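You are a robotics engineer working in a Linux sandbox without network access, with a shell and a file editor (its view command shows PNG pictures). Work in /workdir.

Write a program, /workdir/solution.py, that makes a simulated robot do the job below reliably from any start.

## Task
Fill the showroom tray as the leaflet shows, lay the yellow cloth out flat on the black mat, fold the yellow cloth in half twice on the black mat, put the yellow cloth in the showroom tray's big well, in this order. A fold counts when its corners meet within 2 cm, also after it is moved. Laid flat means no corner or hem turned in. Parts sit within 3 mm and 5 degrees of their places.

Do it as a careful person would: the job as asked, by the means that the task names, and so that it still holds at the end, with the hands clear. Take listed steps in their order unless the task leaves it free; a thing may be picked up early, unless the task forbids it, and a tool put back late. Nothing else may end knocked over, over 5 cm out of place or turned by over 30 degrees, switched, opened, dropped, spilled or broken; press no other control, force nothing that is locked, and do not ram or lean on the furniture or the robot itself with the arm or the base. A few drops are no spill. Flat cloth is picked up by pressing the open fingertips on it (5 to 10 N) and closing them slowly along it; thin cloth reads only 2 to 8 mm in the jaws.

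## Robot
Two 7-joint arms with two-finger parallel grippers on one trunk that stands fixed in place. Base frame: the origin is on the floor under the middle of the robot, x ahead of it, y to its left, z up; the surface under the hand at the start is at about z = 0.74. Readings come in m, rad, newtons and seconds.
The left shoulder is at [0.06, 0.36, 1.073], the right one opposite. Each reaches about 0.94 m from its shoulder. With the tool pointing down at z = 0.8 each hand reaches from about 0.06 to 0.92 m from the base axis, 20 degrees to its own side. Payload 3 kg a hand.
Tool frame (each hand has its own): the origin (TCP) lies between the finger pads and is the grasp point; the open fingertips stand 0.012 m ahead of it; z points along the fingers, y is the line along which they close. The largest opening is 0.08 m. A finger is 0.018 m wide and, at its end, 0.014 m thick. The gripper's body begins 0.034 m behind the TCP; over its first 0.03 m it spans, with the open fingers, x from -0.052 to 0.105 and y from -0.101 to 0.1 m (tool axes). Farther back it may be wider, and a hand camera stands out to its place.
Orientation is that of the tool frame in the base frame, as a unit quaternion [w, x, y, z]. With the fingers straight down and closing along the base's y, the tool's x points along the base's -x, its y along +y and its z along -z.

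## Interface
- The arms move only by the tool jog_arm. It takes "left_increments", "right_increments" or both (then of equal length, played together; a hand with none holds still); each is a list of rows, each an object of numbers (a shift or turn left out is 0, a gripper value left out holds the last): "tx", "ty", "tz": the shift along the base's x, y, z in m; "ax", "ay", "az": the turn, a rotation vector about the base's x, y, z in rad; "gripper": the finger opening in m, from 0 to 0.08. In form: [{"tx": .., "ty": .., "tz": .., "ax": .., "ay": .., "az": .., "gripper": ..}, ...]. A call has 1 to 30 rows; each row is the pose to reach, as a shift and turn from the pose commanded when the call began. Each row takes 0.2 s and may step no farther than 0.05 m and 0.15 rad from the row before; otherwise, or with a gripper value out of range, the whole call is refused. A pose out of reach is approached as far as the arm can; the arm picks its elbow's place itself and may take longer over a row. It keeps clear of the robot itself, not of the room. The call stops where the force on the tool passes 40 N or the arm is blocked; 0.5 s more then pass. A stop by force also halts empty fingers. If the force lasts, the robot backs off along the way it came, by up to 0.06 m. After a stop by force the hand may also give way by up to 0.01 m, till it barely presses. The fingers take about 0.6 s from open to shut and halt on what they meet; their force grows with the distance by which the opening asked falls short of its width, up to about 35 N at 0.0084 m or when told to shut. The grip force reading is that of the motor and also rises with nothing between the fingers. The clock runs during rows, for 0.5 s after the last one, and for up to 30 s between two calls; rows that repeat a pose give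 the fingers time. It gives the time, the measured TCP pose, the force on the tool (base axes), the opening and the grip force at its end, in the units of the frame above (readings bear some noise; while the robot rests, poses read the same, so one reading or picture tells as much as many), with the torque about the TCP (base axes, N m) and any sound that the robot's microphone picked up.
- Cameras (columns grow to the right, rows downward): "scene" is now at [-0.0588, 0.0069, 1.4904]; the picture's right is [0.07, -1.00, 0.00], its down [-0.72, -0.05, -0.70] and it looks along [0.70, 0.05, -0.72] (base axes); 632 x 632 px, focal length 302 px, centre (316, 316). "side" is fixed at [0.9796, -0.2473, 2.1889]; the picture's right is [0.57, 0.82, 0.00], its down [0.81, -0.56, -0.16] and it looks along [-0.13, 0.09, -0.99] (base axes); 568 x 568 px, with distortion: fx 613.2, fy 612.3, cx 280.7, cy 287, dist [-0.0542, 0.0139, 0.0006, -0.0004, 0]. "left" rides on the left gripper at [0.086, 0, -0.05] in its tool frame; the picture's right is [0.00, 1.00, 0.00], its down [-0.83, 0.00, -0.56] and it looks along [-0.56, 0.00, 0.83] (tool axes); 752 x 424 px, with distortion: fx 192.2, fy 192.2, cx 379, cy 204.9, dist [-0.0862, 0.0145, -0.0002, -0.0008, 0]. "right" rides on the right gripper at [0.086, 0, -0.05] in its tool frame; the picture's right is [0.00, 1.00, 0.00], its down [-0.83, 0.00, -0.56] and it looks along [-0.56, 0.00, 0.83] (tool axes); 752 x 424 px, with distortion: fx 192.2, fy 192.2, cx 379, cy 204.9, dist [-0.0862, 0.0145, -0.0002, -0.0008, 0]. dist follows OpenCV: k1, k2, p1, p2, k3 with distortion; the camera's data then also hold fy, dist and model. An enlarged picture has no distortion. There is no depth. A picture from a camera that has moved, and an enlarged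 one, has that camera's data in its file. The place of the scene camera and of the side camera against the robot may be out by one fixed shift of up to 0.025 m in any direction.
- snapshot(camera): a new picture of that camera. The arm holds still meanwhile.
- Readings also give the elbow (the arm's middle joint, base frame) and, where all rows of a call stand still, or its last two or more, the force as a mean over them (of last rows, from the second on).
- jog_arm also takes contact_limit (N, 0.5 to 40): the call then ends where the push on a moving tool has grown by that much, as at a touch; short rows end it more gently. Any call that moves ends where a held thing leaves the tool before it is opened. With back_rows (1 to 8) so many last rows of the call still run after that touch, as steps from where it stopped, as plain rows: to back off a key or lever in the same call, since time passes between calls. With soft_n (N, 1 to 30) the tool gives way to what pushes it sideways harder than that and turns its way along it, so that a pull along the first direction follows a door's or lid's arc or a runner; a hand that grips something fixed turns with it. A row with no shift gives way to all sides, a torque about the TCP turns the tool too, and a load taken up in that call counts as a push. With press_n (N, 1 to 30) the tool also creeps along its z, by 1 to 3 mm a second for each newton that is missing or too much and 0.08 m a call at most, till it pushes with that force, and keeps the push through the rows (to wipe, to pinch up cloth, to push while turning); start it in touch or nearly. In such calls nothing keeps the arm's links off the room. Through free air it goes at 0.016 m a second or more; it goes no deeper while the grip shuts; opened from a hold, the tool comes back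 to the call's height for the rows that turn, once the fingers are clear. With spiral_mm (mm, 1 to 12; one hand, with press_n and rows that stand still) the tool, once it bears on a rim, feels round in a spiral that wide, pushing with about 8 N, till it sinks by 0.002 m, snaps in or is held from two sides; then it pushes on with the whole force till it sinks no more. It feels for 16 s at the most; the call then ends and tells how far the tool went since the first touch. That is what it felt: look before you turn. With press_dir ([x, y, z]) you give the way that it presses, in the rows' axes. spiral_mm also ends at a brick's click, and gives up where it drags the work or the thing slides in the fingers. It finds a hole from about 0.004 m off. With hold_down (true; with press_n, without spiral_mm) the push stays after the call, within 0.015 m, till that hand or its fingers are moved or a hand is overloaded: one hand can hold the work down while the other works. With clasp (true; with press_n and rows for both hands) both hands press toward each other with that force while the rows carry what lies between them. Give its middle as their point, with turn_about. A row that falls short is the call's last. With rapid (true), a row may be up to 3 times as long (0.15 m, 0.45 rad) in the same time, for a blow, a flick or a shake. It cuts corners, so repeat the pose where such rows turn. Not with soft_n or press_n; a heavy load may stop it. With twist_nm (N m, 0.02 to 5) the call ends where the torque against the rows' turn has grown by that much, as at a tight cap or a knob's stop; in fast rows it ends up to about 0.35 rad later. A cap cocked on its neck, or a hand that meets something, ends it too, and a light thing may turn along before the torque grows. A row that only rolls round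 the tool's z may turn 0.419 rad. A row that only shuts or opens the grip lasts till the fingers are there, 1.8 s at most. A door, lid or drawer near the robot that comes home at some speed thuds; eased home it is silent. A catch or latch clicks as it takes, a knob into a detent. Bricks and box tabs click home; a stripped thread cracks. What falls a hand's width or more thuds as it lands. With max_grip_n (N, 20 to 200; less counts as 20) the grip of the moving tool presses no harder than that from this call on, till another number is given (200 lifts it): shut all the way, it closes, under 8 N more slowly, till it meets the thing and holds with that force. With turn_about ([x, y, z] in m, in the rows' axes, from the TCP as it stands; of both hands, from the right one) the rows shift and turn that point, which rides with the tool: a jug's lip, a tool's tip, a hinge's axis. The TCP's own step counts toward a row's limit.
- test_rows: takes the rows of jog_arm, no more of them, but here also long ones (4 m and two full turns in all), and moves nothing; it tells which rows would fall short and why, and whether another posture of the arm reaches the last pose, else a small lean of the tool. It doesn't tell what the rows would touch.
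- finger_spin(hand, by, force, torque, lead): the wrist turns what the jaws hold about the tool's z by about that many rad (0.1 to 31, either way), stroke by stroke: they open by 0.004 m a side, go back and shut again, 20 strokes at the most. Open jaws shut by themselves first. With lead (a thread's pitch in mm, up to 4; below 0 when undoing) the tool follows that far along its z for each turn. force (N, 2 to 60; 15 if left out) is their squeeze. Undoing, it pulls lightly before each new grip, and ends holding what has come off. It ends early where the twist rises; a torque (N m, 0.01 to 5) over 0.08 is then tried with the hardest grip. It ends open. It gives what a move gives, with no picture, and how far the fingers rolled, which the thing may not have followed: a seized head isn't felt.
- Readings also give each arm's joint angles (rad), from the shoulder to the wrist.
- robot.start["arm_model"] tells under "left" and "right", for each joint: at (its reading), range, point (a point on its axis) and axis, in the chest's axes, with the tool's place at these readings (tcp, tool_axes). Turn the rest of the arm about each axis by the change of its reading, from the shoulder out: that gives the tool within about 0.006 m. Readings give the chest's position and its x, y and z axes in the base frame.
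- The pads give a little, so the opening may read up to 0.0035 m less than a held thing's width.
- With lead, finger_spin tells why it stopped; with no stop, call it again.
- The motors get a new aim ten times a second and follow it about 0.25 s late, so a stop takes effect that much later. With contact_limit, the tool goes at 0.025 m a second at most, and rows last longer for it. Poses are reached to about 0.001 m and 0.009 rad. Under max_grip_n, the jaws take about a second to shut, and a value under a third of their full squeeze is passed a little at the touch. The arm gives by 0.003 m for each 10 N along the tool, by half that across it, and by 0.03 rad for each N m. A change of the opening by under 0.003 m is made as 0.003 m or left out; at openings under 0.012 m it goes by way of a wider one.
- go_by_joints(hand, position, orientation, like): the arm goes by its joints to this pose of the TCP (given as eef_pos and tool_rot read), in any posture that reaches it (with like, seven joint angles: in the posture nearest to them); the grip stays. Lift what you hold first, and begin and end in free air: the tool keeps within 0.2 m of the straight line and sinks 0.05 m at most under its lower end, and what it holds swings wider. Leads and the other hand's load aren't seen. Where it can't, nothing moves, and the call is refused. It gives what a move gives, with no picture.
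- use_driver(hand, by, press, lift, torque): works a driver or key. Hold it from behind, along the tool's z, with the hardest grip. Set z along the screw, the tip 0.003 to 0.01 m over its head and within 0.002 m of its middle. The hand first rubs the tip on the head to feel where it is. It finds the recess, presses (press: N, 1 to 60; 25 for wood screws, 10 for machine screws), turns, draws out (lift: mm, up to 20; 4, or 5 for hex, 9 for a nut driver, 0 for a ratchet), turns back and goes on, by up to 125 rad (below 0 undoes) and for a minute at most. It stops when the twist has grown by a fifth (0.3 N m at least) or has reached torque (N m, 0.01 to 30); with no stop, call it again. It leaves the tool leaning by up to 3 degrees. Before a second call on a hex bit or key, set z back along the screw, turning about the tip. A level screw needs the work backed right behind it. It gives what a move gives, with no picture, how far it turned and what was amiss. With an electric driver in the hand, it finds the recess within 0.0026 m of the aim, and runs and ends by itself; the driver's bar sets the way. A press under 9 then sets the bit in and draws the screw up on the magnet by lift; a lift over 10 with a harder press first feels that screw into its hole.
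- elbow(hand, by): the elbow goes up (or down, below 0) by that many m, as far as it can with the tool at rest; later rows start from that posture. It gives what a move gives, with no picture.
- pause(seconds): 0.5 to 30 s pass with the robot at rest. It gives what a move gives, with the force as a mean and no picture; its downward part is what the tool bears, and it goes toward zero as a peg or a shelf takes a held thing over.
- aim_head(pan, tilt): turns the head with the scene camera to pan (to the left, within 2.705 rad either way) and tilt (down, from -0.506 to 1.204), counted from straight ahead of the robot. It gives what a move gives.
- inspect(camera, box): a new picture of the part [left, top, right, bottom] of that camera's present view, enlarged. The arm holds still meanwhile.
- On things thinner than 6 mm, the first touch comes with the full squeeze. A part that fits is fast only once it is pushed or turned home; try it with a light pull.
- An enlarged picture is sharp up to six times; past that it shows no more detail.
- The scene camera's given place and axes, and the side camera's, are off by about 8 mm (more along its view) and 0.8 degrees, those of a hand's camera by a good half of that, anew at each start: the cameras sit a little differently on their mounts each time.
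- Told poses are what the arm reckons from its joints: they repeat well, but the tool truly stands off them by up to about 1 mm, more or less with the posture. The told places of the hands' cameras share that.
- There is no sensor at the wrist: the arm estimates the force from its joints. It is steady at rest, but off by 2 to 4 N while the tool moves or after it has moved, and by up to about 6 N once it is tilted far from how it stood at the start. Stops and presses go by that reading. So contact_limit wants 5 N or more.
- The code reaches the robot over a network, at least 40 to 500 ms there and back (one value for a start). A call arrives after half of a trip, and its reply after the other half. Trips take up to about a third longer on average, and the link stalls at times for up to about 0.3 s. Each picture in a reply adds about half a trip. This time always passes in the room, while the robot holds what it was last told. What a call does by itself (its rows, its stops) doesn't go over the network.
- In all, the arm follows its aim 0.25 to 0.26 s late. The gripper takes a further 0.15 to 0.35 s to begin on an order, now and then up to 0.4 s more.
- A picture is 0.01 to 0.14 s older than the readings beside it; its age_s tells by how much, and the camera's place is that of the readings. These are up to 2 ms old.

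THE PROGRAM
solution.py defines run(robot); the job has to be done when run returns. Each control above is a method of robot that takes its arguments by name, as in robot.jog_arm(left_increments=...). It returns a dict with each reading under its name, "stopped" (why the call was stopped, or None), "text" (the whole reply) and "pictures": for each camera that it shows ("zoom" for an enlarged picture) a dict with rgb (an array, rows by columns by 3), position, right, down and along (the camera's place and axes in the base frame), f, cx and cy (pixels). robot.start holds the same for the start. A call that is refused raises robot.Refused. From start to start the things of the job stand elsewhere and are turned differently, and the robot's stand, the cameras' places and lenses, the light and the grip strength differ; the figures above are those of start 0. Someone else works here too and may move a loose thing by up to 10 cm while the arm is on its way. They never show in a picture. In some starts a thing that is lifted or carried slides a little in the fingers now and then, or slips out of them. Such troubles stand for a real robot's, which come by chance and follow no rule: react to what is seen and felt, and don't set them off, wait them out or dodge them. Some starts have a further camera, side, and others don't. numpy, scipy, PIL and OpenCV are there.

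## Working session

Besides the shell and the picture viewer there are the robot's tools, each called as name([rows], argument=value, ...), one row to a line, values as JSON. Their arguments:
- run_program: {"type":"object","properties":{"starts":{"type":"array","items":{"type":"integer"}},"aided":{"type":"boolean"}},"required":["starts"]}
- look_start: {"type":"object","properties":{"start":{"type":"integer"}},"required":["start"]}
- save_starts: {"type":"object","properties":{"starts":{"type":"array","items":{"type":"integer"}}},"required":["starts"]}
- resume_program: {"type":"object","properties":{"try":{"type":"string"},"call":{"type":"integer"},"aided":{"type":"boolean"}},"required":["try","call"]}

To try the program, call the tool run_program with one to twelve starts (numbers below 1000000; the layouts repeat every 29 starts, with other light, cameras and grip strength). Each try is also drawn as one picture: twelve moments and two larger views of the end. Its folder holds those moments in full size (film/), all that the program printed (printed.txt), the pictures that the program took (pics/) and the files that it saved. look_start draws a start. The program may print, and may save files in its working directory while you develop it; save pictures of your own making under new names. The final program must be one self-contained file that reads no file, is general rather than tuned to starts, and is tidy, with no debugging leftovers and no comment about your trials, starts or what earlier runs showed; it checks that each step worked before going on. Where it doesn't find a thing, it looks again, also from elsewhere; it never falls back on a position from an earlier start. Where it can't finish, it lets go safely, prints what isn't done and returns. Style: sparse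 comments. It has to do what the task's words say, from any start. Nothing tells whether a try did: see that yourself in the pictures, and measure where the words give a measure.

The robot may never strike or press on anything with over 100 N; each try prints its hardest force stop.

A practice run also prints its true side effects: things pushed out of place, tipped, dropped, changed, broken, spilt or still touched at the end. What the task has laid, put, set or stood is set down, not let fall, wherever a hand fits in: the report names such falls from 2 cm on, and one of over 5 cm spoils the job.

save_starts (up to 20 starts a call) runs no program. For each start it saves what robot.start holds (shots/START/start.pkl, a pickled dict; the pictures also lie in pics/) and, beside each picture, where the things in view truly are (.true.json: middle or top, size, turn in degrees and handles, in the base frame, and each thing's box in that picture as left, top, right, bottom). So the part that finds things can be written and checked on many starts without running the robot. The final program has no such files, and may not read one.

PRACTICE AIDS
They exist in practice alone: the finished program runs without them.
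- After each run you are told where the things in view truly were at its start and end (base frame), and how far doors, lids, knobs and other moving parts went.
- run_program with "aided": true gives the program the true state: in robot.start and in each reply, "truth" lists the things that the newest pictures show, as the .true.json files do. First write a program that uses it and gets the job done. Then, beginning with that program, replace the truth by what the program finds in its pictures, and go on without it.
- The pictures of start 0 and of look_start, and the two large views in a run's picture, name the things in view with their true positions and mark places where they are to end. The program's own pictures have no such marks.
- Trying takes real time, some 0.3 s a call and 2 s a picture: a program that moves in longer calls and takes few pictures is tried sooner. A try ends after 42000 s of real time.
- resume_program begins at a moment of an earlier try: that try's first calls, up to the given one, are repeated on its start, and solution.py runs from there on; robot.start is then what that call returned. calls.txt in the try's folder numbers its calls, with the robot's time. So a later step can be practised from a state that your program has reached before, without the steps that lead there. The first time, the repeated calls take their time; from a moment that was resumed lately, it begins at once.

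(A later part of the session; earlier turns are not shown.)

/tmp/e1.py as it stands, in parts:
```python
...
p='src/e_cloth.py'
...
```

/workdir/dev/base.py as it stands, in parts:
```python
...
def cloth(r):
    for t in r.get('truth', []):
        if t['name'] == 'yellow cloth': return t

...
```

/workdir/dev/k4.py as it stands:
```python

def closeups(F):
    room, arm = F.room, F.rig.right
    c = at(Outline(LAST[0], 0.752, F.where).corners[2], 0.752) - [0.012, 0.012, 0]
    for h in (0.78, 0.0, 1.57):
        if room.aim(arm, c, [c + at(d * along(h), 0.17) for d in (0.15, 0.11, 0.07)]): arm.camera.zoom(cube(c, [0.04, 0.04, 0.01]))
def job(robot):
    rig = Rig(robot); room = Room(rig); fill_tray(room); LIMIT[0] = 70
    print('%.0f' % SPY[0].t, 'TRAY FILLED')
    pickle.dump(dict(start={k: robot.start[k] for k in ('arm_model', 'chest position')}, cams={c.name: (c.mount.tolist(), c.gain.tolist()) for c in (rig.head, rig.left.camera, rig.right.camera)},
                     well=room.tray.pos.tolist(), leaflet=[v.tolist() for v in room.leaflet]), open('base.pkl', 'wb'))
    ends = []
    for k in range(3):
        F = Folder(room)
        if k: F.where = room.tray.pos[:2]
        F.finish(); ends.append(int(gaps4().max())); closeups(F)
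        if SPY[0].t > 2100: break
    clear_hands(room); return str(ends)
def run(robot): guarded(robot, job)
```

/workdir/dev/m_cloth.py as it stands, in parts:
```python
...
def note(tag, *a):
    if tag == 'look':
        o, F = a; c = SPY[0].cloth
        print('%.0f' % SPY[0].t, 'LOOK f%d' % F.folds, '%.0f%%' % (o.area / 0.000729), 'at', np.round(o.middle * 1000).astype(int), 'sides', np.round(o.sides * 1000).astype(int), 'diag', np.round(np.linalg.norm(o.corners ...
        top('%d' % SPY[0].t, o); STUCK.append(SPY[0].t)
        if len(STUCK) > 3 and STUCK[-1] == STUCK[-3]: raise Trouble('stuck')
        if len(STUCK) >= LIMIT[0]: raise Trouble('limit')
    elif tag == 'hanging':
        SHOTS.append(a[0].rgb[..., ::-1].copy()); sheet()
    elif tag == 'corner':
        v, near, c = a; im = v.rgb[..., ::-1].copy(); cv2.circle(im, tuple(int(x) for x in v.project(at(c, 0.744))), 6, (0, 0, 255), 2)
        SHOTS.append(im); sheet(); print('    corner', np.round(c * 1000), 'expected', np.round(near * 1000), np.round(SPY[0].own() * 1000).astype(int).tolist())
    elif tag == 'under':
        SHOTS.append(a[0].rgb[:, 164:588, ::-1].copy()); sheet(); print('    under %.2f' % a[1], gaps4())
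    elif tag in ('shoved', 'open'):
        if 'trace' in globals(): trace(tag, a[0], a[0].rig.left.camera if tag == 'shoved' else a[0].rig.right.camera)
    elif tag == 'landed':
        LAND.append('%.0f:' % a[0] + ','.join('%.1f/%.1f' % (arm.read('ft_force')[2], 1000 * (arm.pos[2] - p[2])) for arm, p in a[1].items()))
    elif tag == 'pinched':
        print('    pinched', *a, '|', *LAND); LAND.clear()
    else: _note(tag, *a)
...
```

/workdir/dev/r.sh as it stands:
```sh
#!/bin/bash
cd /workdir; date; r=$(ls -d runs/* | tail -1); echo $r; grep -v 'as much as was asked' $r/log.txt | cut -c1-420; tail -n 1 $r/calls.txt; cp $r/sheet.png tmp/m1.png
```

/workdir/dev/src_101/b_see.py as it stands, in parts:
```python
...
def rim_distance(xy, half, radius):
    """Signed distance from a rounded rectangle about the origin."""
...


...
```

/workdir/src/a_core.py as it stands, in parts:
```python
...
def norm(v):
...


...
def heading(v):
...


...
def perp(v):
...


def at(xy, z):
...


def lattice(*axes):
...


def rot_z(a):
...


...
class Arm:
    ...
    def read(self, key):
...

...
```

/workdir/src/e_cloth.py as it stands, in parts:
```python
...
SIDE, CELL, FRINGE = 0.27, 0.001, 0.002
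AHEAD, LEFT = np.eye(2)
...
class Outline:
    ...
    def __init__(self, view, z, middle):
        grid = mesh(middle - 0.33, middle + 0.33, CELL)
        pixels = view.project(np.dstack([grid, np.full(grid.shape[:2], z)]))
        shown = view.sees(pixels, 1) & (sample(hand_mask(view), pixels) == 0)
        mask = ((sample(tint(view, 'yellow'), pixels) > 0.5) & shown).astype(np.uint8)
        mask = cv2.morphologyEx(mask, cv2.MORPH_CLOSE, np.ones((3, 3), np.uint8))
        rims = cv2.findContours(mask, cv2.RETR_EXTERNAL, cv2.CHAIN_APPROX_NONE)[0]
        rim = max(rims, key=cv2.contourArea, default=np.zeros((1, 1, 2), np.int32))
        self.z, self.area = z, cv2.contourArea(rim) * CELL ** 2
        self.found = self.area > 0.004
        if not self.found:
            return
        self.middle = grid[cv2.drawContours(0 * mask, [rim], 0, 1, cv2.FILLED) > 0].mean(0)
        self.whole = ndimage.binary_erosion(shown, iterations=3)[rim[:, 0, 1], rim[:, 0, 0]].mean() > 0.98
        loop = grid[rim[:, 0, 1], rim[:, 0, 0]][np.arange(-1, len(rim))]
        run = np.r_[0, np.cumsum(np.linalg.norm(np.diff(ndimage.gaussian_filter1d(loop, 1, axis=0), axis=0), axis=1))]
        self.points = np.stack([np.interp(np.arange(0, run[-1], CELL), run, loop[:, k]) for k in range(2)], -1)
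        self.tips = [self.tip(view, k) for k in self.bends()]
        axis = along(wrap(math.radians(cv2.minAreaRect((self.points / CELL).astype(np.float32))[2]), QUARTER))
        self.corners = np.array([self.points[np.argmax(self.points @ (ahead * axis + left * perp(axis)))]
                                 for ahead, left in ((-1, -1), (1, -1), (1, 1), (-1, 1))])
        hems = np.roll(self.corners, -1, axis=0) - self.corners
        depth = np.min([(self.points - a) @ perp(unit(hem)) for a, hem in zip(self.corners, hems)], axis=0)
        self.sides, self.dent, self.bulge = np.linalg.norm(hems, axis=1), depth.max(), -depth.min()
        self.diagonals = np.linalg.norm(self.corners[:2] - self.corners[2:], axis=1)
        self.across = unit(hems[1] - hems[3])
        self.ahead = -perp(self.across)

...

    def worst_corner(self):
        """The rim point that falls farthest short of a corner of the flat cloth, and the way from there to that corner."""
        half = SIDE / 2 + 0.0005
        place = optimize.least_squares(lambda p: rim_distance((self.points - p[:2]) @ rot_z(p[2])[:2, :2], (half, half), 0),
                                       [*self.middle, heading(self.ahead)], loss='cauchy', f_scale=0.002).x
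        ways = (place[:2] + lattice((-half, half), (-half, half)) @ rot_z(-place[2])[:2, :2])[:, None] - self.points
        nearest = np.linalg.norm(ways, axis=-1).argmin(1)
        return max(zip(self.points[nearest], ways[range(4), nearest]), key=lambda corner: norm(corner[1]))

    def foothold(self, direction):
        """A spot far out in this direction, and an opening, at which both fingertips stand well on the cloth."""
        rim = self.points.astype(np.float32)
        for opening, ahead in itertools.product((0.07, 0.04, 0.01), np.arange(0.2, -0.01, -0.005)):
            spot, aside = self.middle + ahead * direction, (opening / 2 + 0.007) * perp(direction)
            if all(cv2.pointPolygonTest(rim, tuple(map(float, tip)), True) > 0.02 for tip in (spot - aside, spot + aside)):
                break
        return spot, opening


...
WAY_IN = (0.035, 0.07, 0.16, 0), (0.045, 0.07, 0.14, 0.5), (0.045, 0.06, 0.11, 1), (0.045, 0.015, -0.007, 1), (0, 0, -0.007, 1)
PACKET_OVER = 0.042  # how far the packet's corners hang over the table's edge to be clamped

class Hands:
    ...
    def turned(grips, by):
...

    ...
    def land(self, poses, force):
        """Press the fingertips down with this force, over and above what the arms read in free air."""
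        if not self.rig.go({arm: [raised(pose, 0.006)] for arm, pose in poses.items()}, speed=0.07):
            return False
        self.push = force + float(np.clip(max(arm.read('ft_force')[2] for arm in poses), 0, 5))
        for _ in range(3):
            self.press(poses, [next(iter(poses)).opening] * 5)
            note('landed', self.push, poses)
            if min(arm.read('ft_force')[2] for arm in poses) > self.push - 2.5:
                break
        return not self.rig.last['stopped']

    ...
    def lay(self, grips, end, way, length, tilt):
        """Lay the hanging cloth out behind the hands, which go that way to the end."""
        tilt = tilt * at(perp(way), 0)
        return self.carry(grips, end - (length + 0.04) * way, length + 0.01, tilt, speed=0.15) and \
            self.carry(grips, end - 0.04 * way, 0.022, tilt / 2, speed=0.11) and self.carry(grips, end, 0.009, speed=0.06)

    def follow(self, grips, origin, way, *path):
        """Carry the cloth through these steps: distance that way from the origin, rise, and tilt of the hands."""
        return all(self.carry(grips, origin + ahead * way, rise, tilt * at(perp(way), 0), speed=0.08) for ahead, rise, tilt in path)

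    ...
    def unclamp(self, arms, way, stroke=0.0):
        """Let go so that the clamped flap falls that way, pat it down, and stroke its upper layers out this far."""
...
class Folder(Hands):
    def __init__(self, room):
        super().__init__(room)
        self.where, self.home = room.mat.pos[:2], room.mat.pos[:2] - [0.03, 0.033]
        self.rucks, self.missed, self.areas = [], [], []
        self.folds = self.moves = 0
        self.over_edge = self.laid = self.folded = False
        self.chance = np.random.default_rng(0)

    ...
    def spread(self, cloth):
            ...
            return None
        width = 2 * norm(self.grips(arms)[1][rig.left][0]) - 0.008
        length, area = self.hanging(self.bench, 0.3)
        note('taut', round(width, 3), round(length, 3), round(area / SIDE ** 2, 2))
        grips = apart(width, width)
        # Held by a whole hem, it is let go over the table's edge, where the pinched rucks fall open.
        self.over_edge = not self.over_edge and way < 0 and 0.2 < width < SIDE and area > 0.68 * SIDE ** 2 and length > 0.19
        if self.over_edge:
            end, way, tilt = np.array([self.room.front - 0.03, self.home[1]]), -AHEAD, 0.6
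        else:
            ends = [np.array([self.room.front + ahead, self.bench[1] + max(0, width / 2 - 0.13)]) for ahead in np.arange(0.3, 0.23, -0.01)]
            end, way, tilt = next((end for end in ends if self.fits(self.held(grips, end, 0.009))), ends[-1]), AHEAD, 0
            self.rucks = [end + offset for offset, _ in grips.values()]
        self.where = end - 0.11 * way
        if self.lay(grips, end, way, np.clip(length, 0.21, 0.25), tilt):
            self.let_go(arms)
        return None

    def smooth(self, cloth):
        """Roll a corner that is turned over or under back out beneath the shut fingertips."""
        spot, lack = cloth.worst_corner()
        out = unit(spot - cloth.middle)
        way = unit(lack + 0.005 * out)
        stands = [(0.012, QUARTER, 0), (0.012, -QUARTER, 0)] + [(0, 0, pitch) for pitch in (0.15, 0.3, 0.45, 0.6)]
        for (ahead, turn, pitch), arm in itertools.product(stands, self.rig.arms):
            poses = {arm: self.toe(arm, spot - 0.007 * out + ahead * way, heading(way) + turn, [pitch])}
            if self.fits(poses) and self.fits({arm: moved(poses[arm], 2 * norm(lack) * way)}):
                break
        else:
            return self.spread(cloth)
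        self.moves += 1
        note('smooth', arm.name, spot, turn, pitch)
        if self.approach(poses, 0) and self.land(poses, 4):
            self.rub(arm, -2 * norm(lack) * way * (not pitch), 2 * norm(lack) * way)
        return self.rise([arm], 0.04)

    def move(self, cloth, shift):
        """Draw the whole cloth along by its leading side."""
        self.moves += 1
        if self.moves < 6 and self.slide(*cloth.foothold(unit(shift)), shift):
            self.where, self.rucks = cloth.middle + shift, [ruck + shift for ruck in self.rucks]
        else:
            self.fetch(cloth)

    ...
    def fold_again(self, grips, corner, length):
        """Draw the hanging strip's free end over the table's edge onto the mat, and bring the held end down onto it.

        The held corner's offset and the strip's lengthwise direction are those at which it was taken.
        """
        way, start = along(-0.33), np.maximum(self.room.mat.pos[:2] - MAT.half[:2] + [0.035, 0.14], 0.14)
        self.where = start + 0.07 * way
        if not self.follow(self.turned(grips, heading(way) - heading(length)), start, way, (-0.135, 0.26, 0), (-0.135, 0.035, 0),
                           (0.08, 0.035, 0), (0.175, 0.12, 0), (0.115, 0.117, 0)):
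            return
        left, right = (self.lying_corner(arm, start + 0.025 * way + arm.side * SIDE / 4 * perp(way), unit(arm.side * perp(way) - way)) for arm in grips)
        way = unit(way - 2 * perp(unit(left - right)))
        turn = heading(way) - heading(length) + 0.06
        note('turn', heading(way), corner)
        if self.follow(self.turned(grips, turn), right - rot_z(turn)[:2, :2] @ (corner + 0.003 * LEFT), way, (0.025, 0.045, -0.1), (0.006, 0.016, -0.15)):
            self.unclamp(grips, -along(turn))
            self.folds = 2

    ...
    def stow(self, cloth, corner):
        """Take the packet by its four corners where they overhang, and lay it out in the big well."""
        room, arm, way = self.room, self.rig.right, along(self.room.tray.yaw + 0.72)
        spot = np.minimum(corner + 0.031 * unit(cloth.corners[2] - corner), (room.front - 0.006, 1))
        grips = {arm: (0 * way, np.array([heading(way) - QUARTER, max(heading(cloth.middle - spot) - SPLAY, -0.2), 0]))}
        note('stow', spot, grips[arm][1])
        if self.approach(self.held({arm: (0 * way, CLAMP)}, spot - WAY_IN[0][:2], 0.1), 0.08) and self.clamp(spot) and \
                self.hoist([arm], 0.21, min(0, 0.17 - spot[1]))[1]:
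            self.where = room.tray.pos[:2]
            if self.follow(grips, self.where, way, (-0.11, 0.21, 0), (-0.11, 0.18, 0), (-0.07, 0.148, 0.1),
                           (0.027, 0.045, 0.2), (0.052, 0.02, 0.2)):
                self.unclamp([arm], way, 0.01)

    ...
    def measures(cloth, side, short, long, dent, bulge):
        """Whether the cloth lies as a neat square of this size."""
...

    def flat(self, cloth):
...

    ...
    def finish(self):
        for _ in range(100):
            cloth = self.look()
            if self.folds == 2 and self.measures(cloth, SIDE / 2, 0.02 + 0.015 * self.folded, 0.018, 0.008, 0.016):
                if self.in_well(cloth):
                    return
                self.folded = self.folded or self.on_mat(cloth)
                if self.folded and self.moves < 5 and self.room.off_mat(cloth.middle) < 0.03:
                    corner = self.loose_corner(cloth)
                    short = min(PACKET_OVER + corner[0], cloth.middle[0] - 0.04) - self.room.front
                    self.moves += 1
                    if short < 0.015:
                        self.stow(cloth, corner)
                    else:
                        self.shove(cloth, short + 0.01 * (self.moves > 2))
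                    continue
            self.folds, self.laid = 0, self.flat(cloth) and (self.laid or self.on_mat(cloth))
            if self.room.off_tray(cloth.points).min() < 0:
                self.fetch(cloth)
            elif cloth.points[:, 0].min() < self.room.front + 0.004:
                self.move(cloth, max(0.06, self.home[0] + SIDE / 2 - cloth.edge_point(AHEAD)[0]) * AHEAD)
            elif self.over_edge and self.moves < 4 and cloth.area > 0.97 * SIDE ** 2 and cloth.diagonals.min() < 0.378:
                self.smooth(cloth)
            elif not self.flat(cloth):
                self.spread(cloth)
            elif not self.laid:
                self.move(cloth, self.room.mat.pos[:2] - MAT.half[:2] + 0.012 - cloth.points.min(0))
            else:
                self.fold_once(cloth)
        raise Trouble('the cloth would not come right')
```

resume_program(try="101_start180", call=396, aided=true)

```text
start 180: the program ran to its end; ended at 941 s after 35 calls; force stops 0; side effects: none; picture: runs/105_start180/film.png
truly, at the start (base frame, m): small cleaner bottle middle [0.754, -0.111, 0.78], turned 4.0 degrees; round watch charger middle [0.56, -0.032, 0.746], turned 36.0 degrees; green watch head middle [0.697, -0.251, 0.745], turned -60.0 degrees; green strap pack middle [0.619, -0.041, 0.772], turned 58.0 degrees; round watch charger middle [0.71, -0.178, 0.746], turned 35.0 degrees; purple watch head middle [0.758, -0.251, 0.745], turned -84.0 degrees; purple strap pack middle [0.592, -0.173, 0.772], turned -26.0 degrees; round watch charger middle [0.846, -0.129, 0.746], turned -1.0 degrees; orange watch head middle [0.561, -0.233, 0.745], turned -67.0 degrees; orange strap pack middle [0.592, -0.116, 0.772], turned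 -109.0 degrees; round watch charger middle [0.74, -0.037, 0.746], turned 90.0 degrees; red watch head middle [0.902, -0.203, 0.745], turned -11.0 degrees; red strap pack middle [0.855, -0.043, 0.772], turned 50.0 degrees; yellow cloth middle [0.659, 0.204, 0.757], its own corners [[0.702, 0.307, 0.743], [0.677, 0.217, 0.742], [0.602, 0.062, 0.743], [0.58, 0.235, 0.747]], 28% lying open; black mat top [0.73, 0.19, 0.742], turned -90.0 degrees; showroom tray's big well top [0.638, -0.385, 0.748], turned -90.0 degrees
truly, at the end (base frame, m): small cleaner bottle middle [0.847, -0.526, 0.788], turned 4.0 degrees; round watch charger middle [0.848, -0.424, 0.754], turned 20.0 degrees; green watch head middle [0.77, -0.332, 0.753], turned -89.0 degrees; green strap pack middle [0.574, -0.52, 0.78], turned 89.0 degrees; round watch charger middle [0.848, -0.326, 0.754], turned 34.0 degrees; purple watch head middle [0.77, -0.394, 0.753], turned -90.0 degrees; purple strap pack middle [0.618, -0.52, 0.78], turned -90.0 degrees; round watch charger middle [0.849, -0.476, 0.754], turned -76.0 degrees; orange watch head middle [0.771, -0.456, 0.753], turned -89.0 degrees; orange strap pack middle [0.662, -0.521, 0.78], turned -90.0 degrees; round watch charger middle [0.849, -0.374, 0.754], turned 75.0 degrees; red watch head middle [0.77, -0.518, 0.753], turned -89.0 degrees; red strap pack middle [0.706, -0.521, 0.78], turned 90.0 degrees; yellow cloth middle [0.699, 0.155, 0.746], its own corners [[0.79, 0.205, 0.765], [0.568, 0.291, 0.745], [0.567, 0.021, 0.743], [0.837, 0.033, 0.743]], 86% lying open; black mat top [0.73, 0.19, 0.742], turned -90.0 degrees; showroom tray's big well top [0.638, -0.385, 0.748], turned -90.0 degrees
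done
```

```bash
cd /workdir && dev/r.sh
```

```text
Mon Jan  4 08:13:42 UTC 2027
runs/105_start180
853 LOOK f0 101% at [699 158] sides [267 244 282 270] diag [375 376] dent 3 bulge 12 | open 0.94 gaps [262 267 270 221 346 374] top 0.758
   lack [0.828 0.279 0.004 0.017] reach [190. 186. 186. 191.] true [157. 188. 190. 187.] [0.743 0.746 0.743 0.743]
853  > smooth
853   smooth left [0.8278 0.2793] 1.5707963267948966 0
883 LOOK f0 100% at [697 156] sides [270 229 281 268] diag [363 377] dent 1 bulge 19 | open 0.93 gaps [253 268 270 206 326 375] top 0.761
   lack [0.817 0.267 0.014 0.032] reach [188. 186. 176. 191.] true [139. 189. 188. 186.] [0.747 0.746 0.743 0.743]
883  > smooth
883   smooth left [0.8175 0.2673] 1.5707963267948966 0
918 LOOK f0 92% at [691 148] sides [271 170 286 271] diag [327 375] dent 3 bulge 34 | open 0.85 gaps [236 270 270 176 283 373] top 0.776
   lack [0.78  0.254 0.052 0.046] reach [178. 185. 157. 191.] true [107. 189. 178. 185.] [0.765 0.745 0.743 0.743]
918  > smooth
918   smooth left [0.7799 0.2538] 0 0.3
940 LOOK f0 93% at [692 148] sides [269 179 289 272] diag [335 375] dent 8 bulge 32 | open 0.86 gaps [239 270 270 180 290 373] top 0.771
   lack [0.782 0.247 0.05  0.052] reach [179. 185. 163. 192.] true [113. 189. 179. 185.] [0.765 0.745 0.743 0.743]
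431 940.3 s inspect
```

View /workdir/tmp/m1.png

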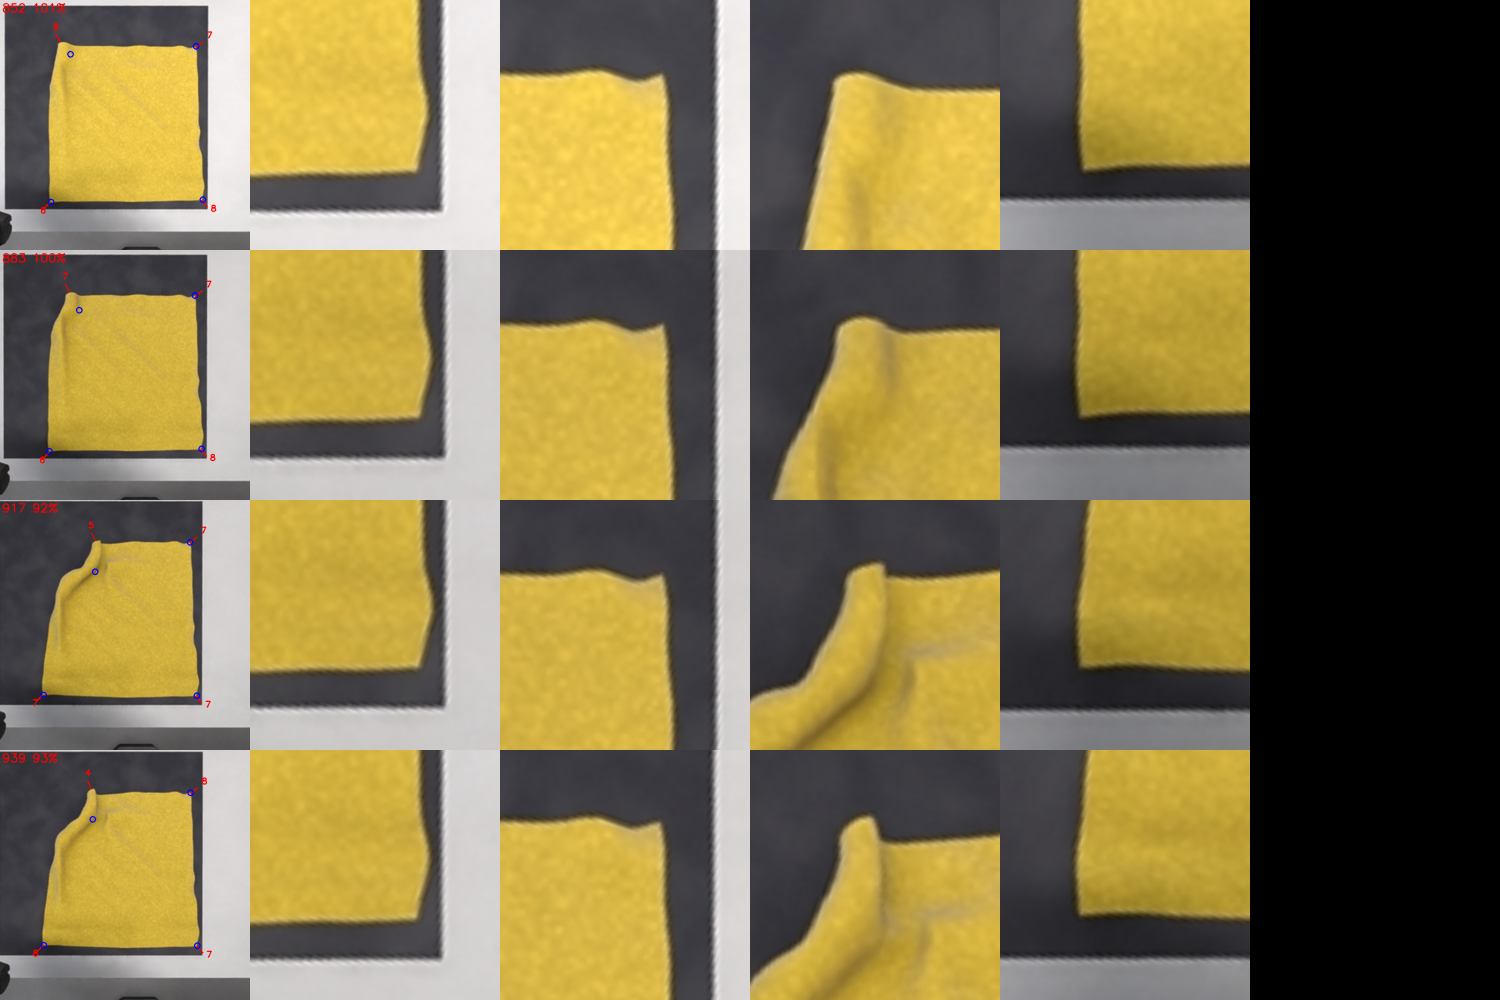

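```bash
cd /workdir && cat > tmp/e.py <<'E'
import sys; sys.path.insert(0,'.')
from dev.ed import sub
s=open('src/e_cloth.py').read()
a=s.index('    def smooth(self, cloth):'); b=s.index('    def move(self, cloth, shift):'); s=s[:a]+s[b:]
a=s.index('    def worst_corner(self):'); b=s.index('    def foothold(')
s=s[:a]+'''    def shortfall(self):
        """How far the rim stays short of the corners of the flat cloth that fits it best."""
        half = SIDE / 2 + 0.0005
        place = optimize.least_squares(lambda p: rim_distance((self.points - p[:2]) @ rot_z(p[2])[:2, :2], (half, half), 0),
                                       [*self.middle, heading(self.ahead)], loss='cauchy', f_scale=0.002).x
        corners = place[:2] + lattice((-half, half), (-half, half)) @ rot_z(-place[2])[:2, :2]
        return np.linalg.norm(corners[:, None] - self.points, axis=-1).min(1).max()

'''+s[b:]
a=s.index('        tilt = tilt * at(perp(way), 0)\n'); b=s.index('    def follow(self, grips')
s=s[:a]+'''        return self.follow(grips, end, way, (-length - 0.04, length + 0.01, tilt), (0.03 - length, length - 0.025, tilt),
                           (-0.025, 0.022, tilt / 2), (0, 0.009, 0))

'''+s[b:]
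a=s.index('            elif self.over_edge and self.moves < 4'); b=s.index('            elif not self.flat(cloth):'); s=s[:a]+s[b:]
open('src/e_cloth.py','w').write(s)
sub('src/e_cloth.py',
('''        self.diagonals = np.linalg.norm(self.corners[:2] - self.corners[2:], axis=1)
''',''),
('''        return self.measures(cloth, SIDE, 0.012, 0.02, 0.008, 0.011) and norm(cloth.worst_corner()[1]) < 0.0055 and \\
            cloth.area > SIDE ** 2 and abs(heading(cloth.ahead)) < 0.3
''','''        """Whether no corner or hem is turned in; a cloth that has been laid out many times keeps some waves."""
        return self.measures(cloth, SIDE, 0.012, 0.02, 0.008, 0.012) and cloth.area > SIDE ** 2 and \\
            abs(heading(cloth.ahead)) < 0.3 and cloth.shortfall() + cloth.bulge < min(0.015 + 0.0006 * self.lays, 0.02)
'''),
('self.folds = self.moves = 0','self.folds = self.moves = self.lays = 0'),
('''self.home[1]]), -AHEAD, 0.6
''','''self.home[1]]), -AHEAD, 0.6
            self.lays += 1
'''),
('PACKET_OVER = 0.042','PACKET_OVER = 0.036'),('if short < 0.015:','if short < 0.012:'),
('0.018, 0.008, 0.016):','0.018, 0.008, 0.016 + 0.007 * self.folded):'),
('''        if self.follow(self.turned(grips, turn), right - rot_z(turn)[:2, :2] @ (corner + 0.003 * LEFT), way, (0.025, 0.045, -0.1), (0.006, 0.016, -0.15)):
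''','''        end = right + 0.002 * perp(way) - rot_z(turn)[:2, :2] @ (corner + 0.003 * LEFT)
        if self.follow(self.turned(grips, turn), end, way, (0.027, 0.045, -0.1), (0.009, 0.016, -0.15)):
'''),
('self.unclamp([arm], way, 0.01)','self.unclamp([arm], way, 0.006)'),
)
sub('dev/m_cloth.py',("'smooth', ",""),("'dent %.0f bulge %.0f' % (o.dent * 1000, o.bulge * 1000)","'dent %.0f bulge %.0f short %.0f' % (o.dent * 1000, o.bulge * 1000, o.shortfall() * 1000)"))
s=open('dev/k4.py').read().replace('range(3):\n        F = Folder','range(1):\n        F = Folder'); open('dev/k5.py','w').write(s)
E
python3 tmp/e.py; cat dev/s.py dev/lay.py; dev/mk.sh m_cloth k5
```

```text
# compact summary of a batch: one token per look
import sys, re, glob
for r in sorted(glob.glob('runs/%s_*' % sys.argv[1])):
    if len(sys.argv) > 2 and not any(r.endswith('start' + s) for s in sys.argv[2:]): continue
    L = open(r + '/log.txt').read().split('\n'); out = []
    k = next((i for i, l in enumerate(L) if 'TRAY FILLED' in l), None)
    print('==', r[5:], sum('MOVE' in l for l in L), 'moves', L[k] if k is not None else '')
    for l in L[(k or -1) + 1:]:
        m = re.match(r'(\d+) LOOK f(\d) (\d+)% at \[\s*(-?\d+)\s+(-?\d+)\].*gaps \[(.*?)\]', l)
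        if m:
            g = list(map(int, m[6].split()))
            out.append('[%s: %s,%s gap %d]' % (m[1], m[4], m[5], max(g)) if m[2] != '0' else m[3] + '%')
        elif ' > ' in l and 'spread' not in l: out.append(l.split('>')[1].split()[0].replace('fold_', 'F') + ('@' + l.split()[0] if 'fold_once' in l else ''))
        elif 'carry failed' in l: out.append('LOST' if 'left the tool' in l else 'CARRYFAIL(' + l[:110] + ')')
        elif l.startswith('   [') and 'as much as was asked' not in l and 'left the tool' not in l: out.append('<' + re.sub(r'hand out of reach.*?\(row \d+: | at its end.*', '', l.strip())[:60] + '>')
        elif 'Trouble' in l or 'Error' in l: out.append(l.strip()[:100])
        elif re.match(r'\d+ +(MARK|layers|neat)', l): out.append('{' + ' '.join(l.split()[1:]) + '}')
    print(' '.join(out))
# corners by layer (L1 = top on the mat) in the packet's frame: u outward along the diagonal, v sideways
import sys, re, glob, math, numpy as np
for r in sorted(glob.glob('runs/%s_*' % sys.argv[1])):
    out = None
    for l in open(r + '/log.txt'):
        m = re.search(r'(\[\[.*\]\])\s*$', l)
        if '> fold_once' in l: n = 0
        if not m: continue
        c = np.array(eval(m[1]), float)
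        if l.startswith('    corner'):
            n += 1
            if c[:, 2].max() < 800: k = np.argsort(c[:, 0])[:2]; top = k[np.argmax(c[k, 2] )]
            elif out is None or out[0] != 'h':
                held = np.argsort(-c[:, 2])[:2]; second = [k for k in held if k != top][0]
                mate = lambda a, b: [k for k in ((a + 1) % 4, (a - 1) % 4) if k != b][0]
                order = [top, second, mate(second, top), mate(top, second)]; out = 'h'; print('\n' + r[-3:], end=' ')
        elif 'LOOK f2' in l:
            out = 'l'; mid = np.array(re.search(r'at \[\s*(-?\d+)\s+(-?\d+)', l).groups(), float); c = c[order]
            u = c.mean(0)[:2] - mid; u /= np.linalg.norm(u); d = c[:, :2] - np.median(c[:, :2], axis=0)
            print('|', l.split()[0], ' '.join('%d,%d,%d' % (a @ u, a @ [-u[1], u[0]], z - 742) for a, z in zip(d, c[:, 2])), end=' ')
print()
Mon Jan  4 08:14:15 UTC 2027
```

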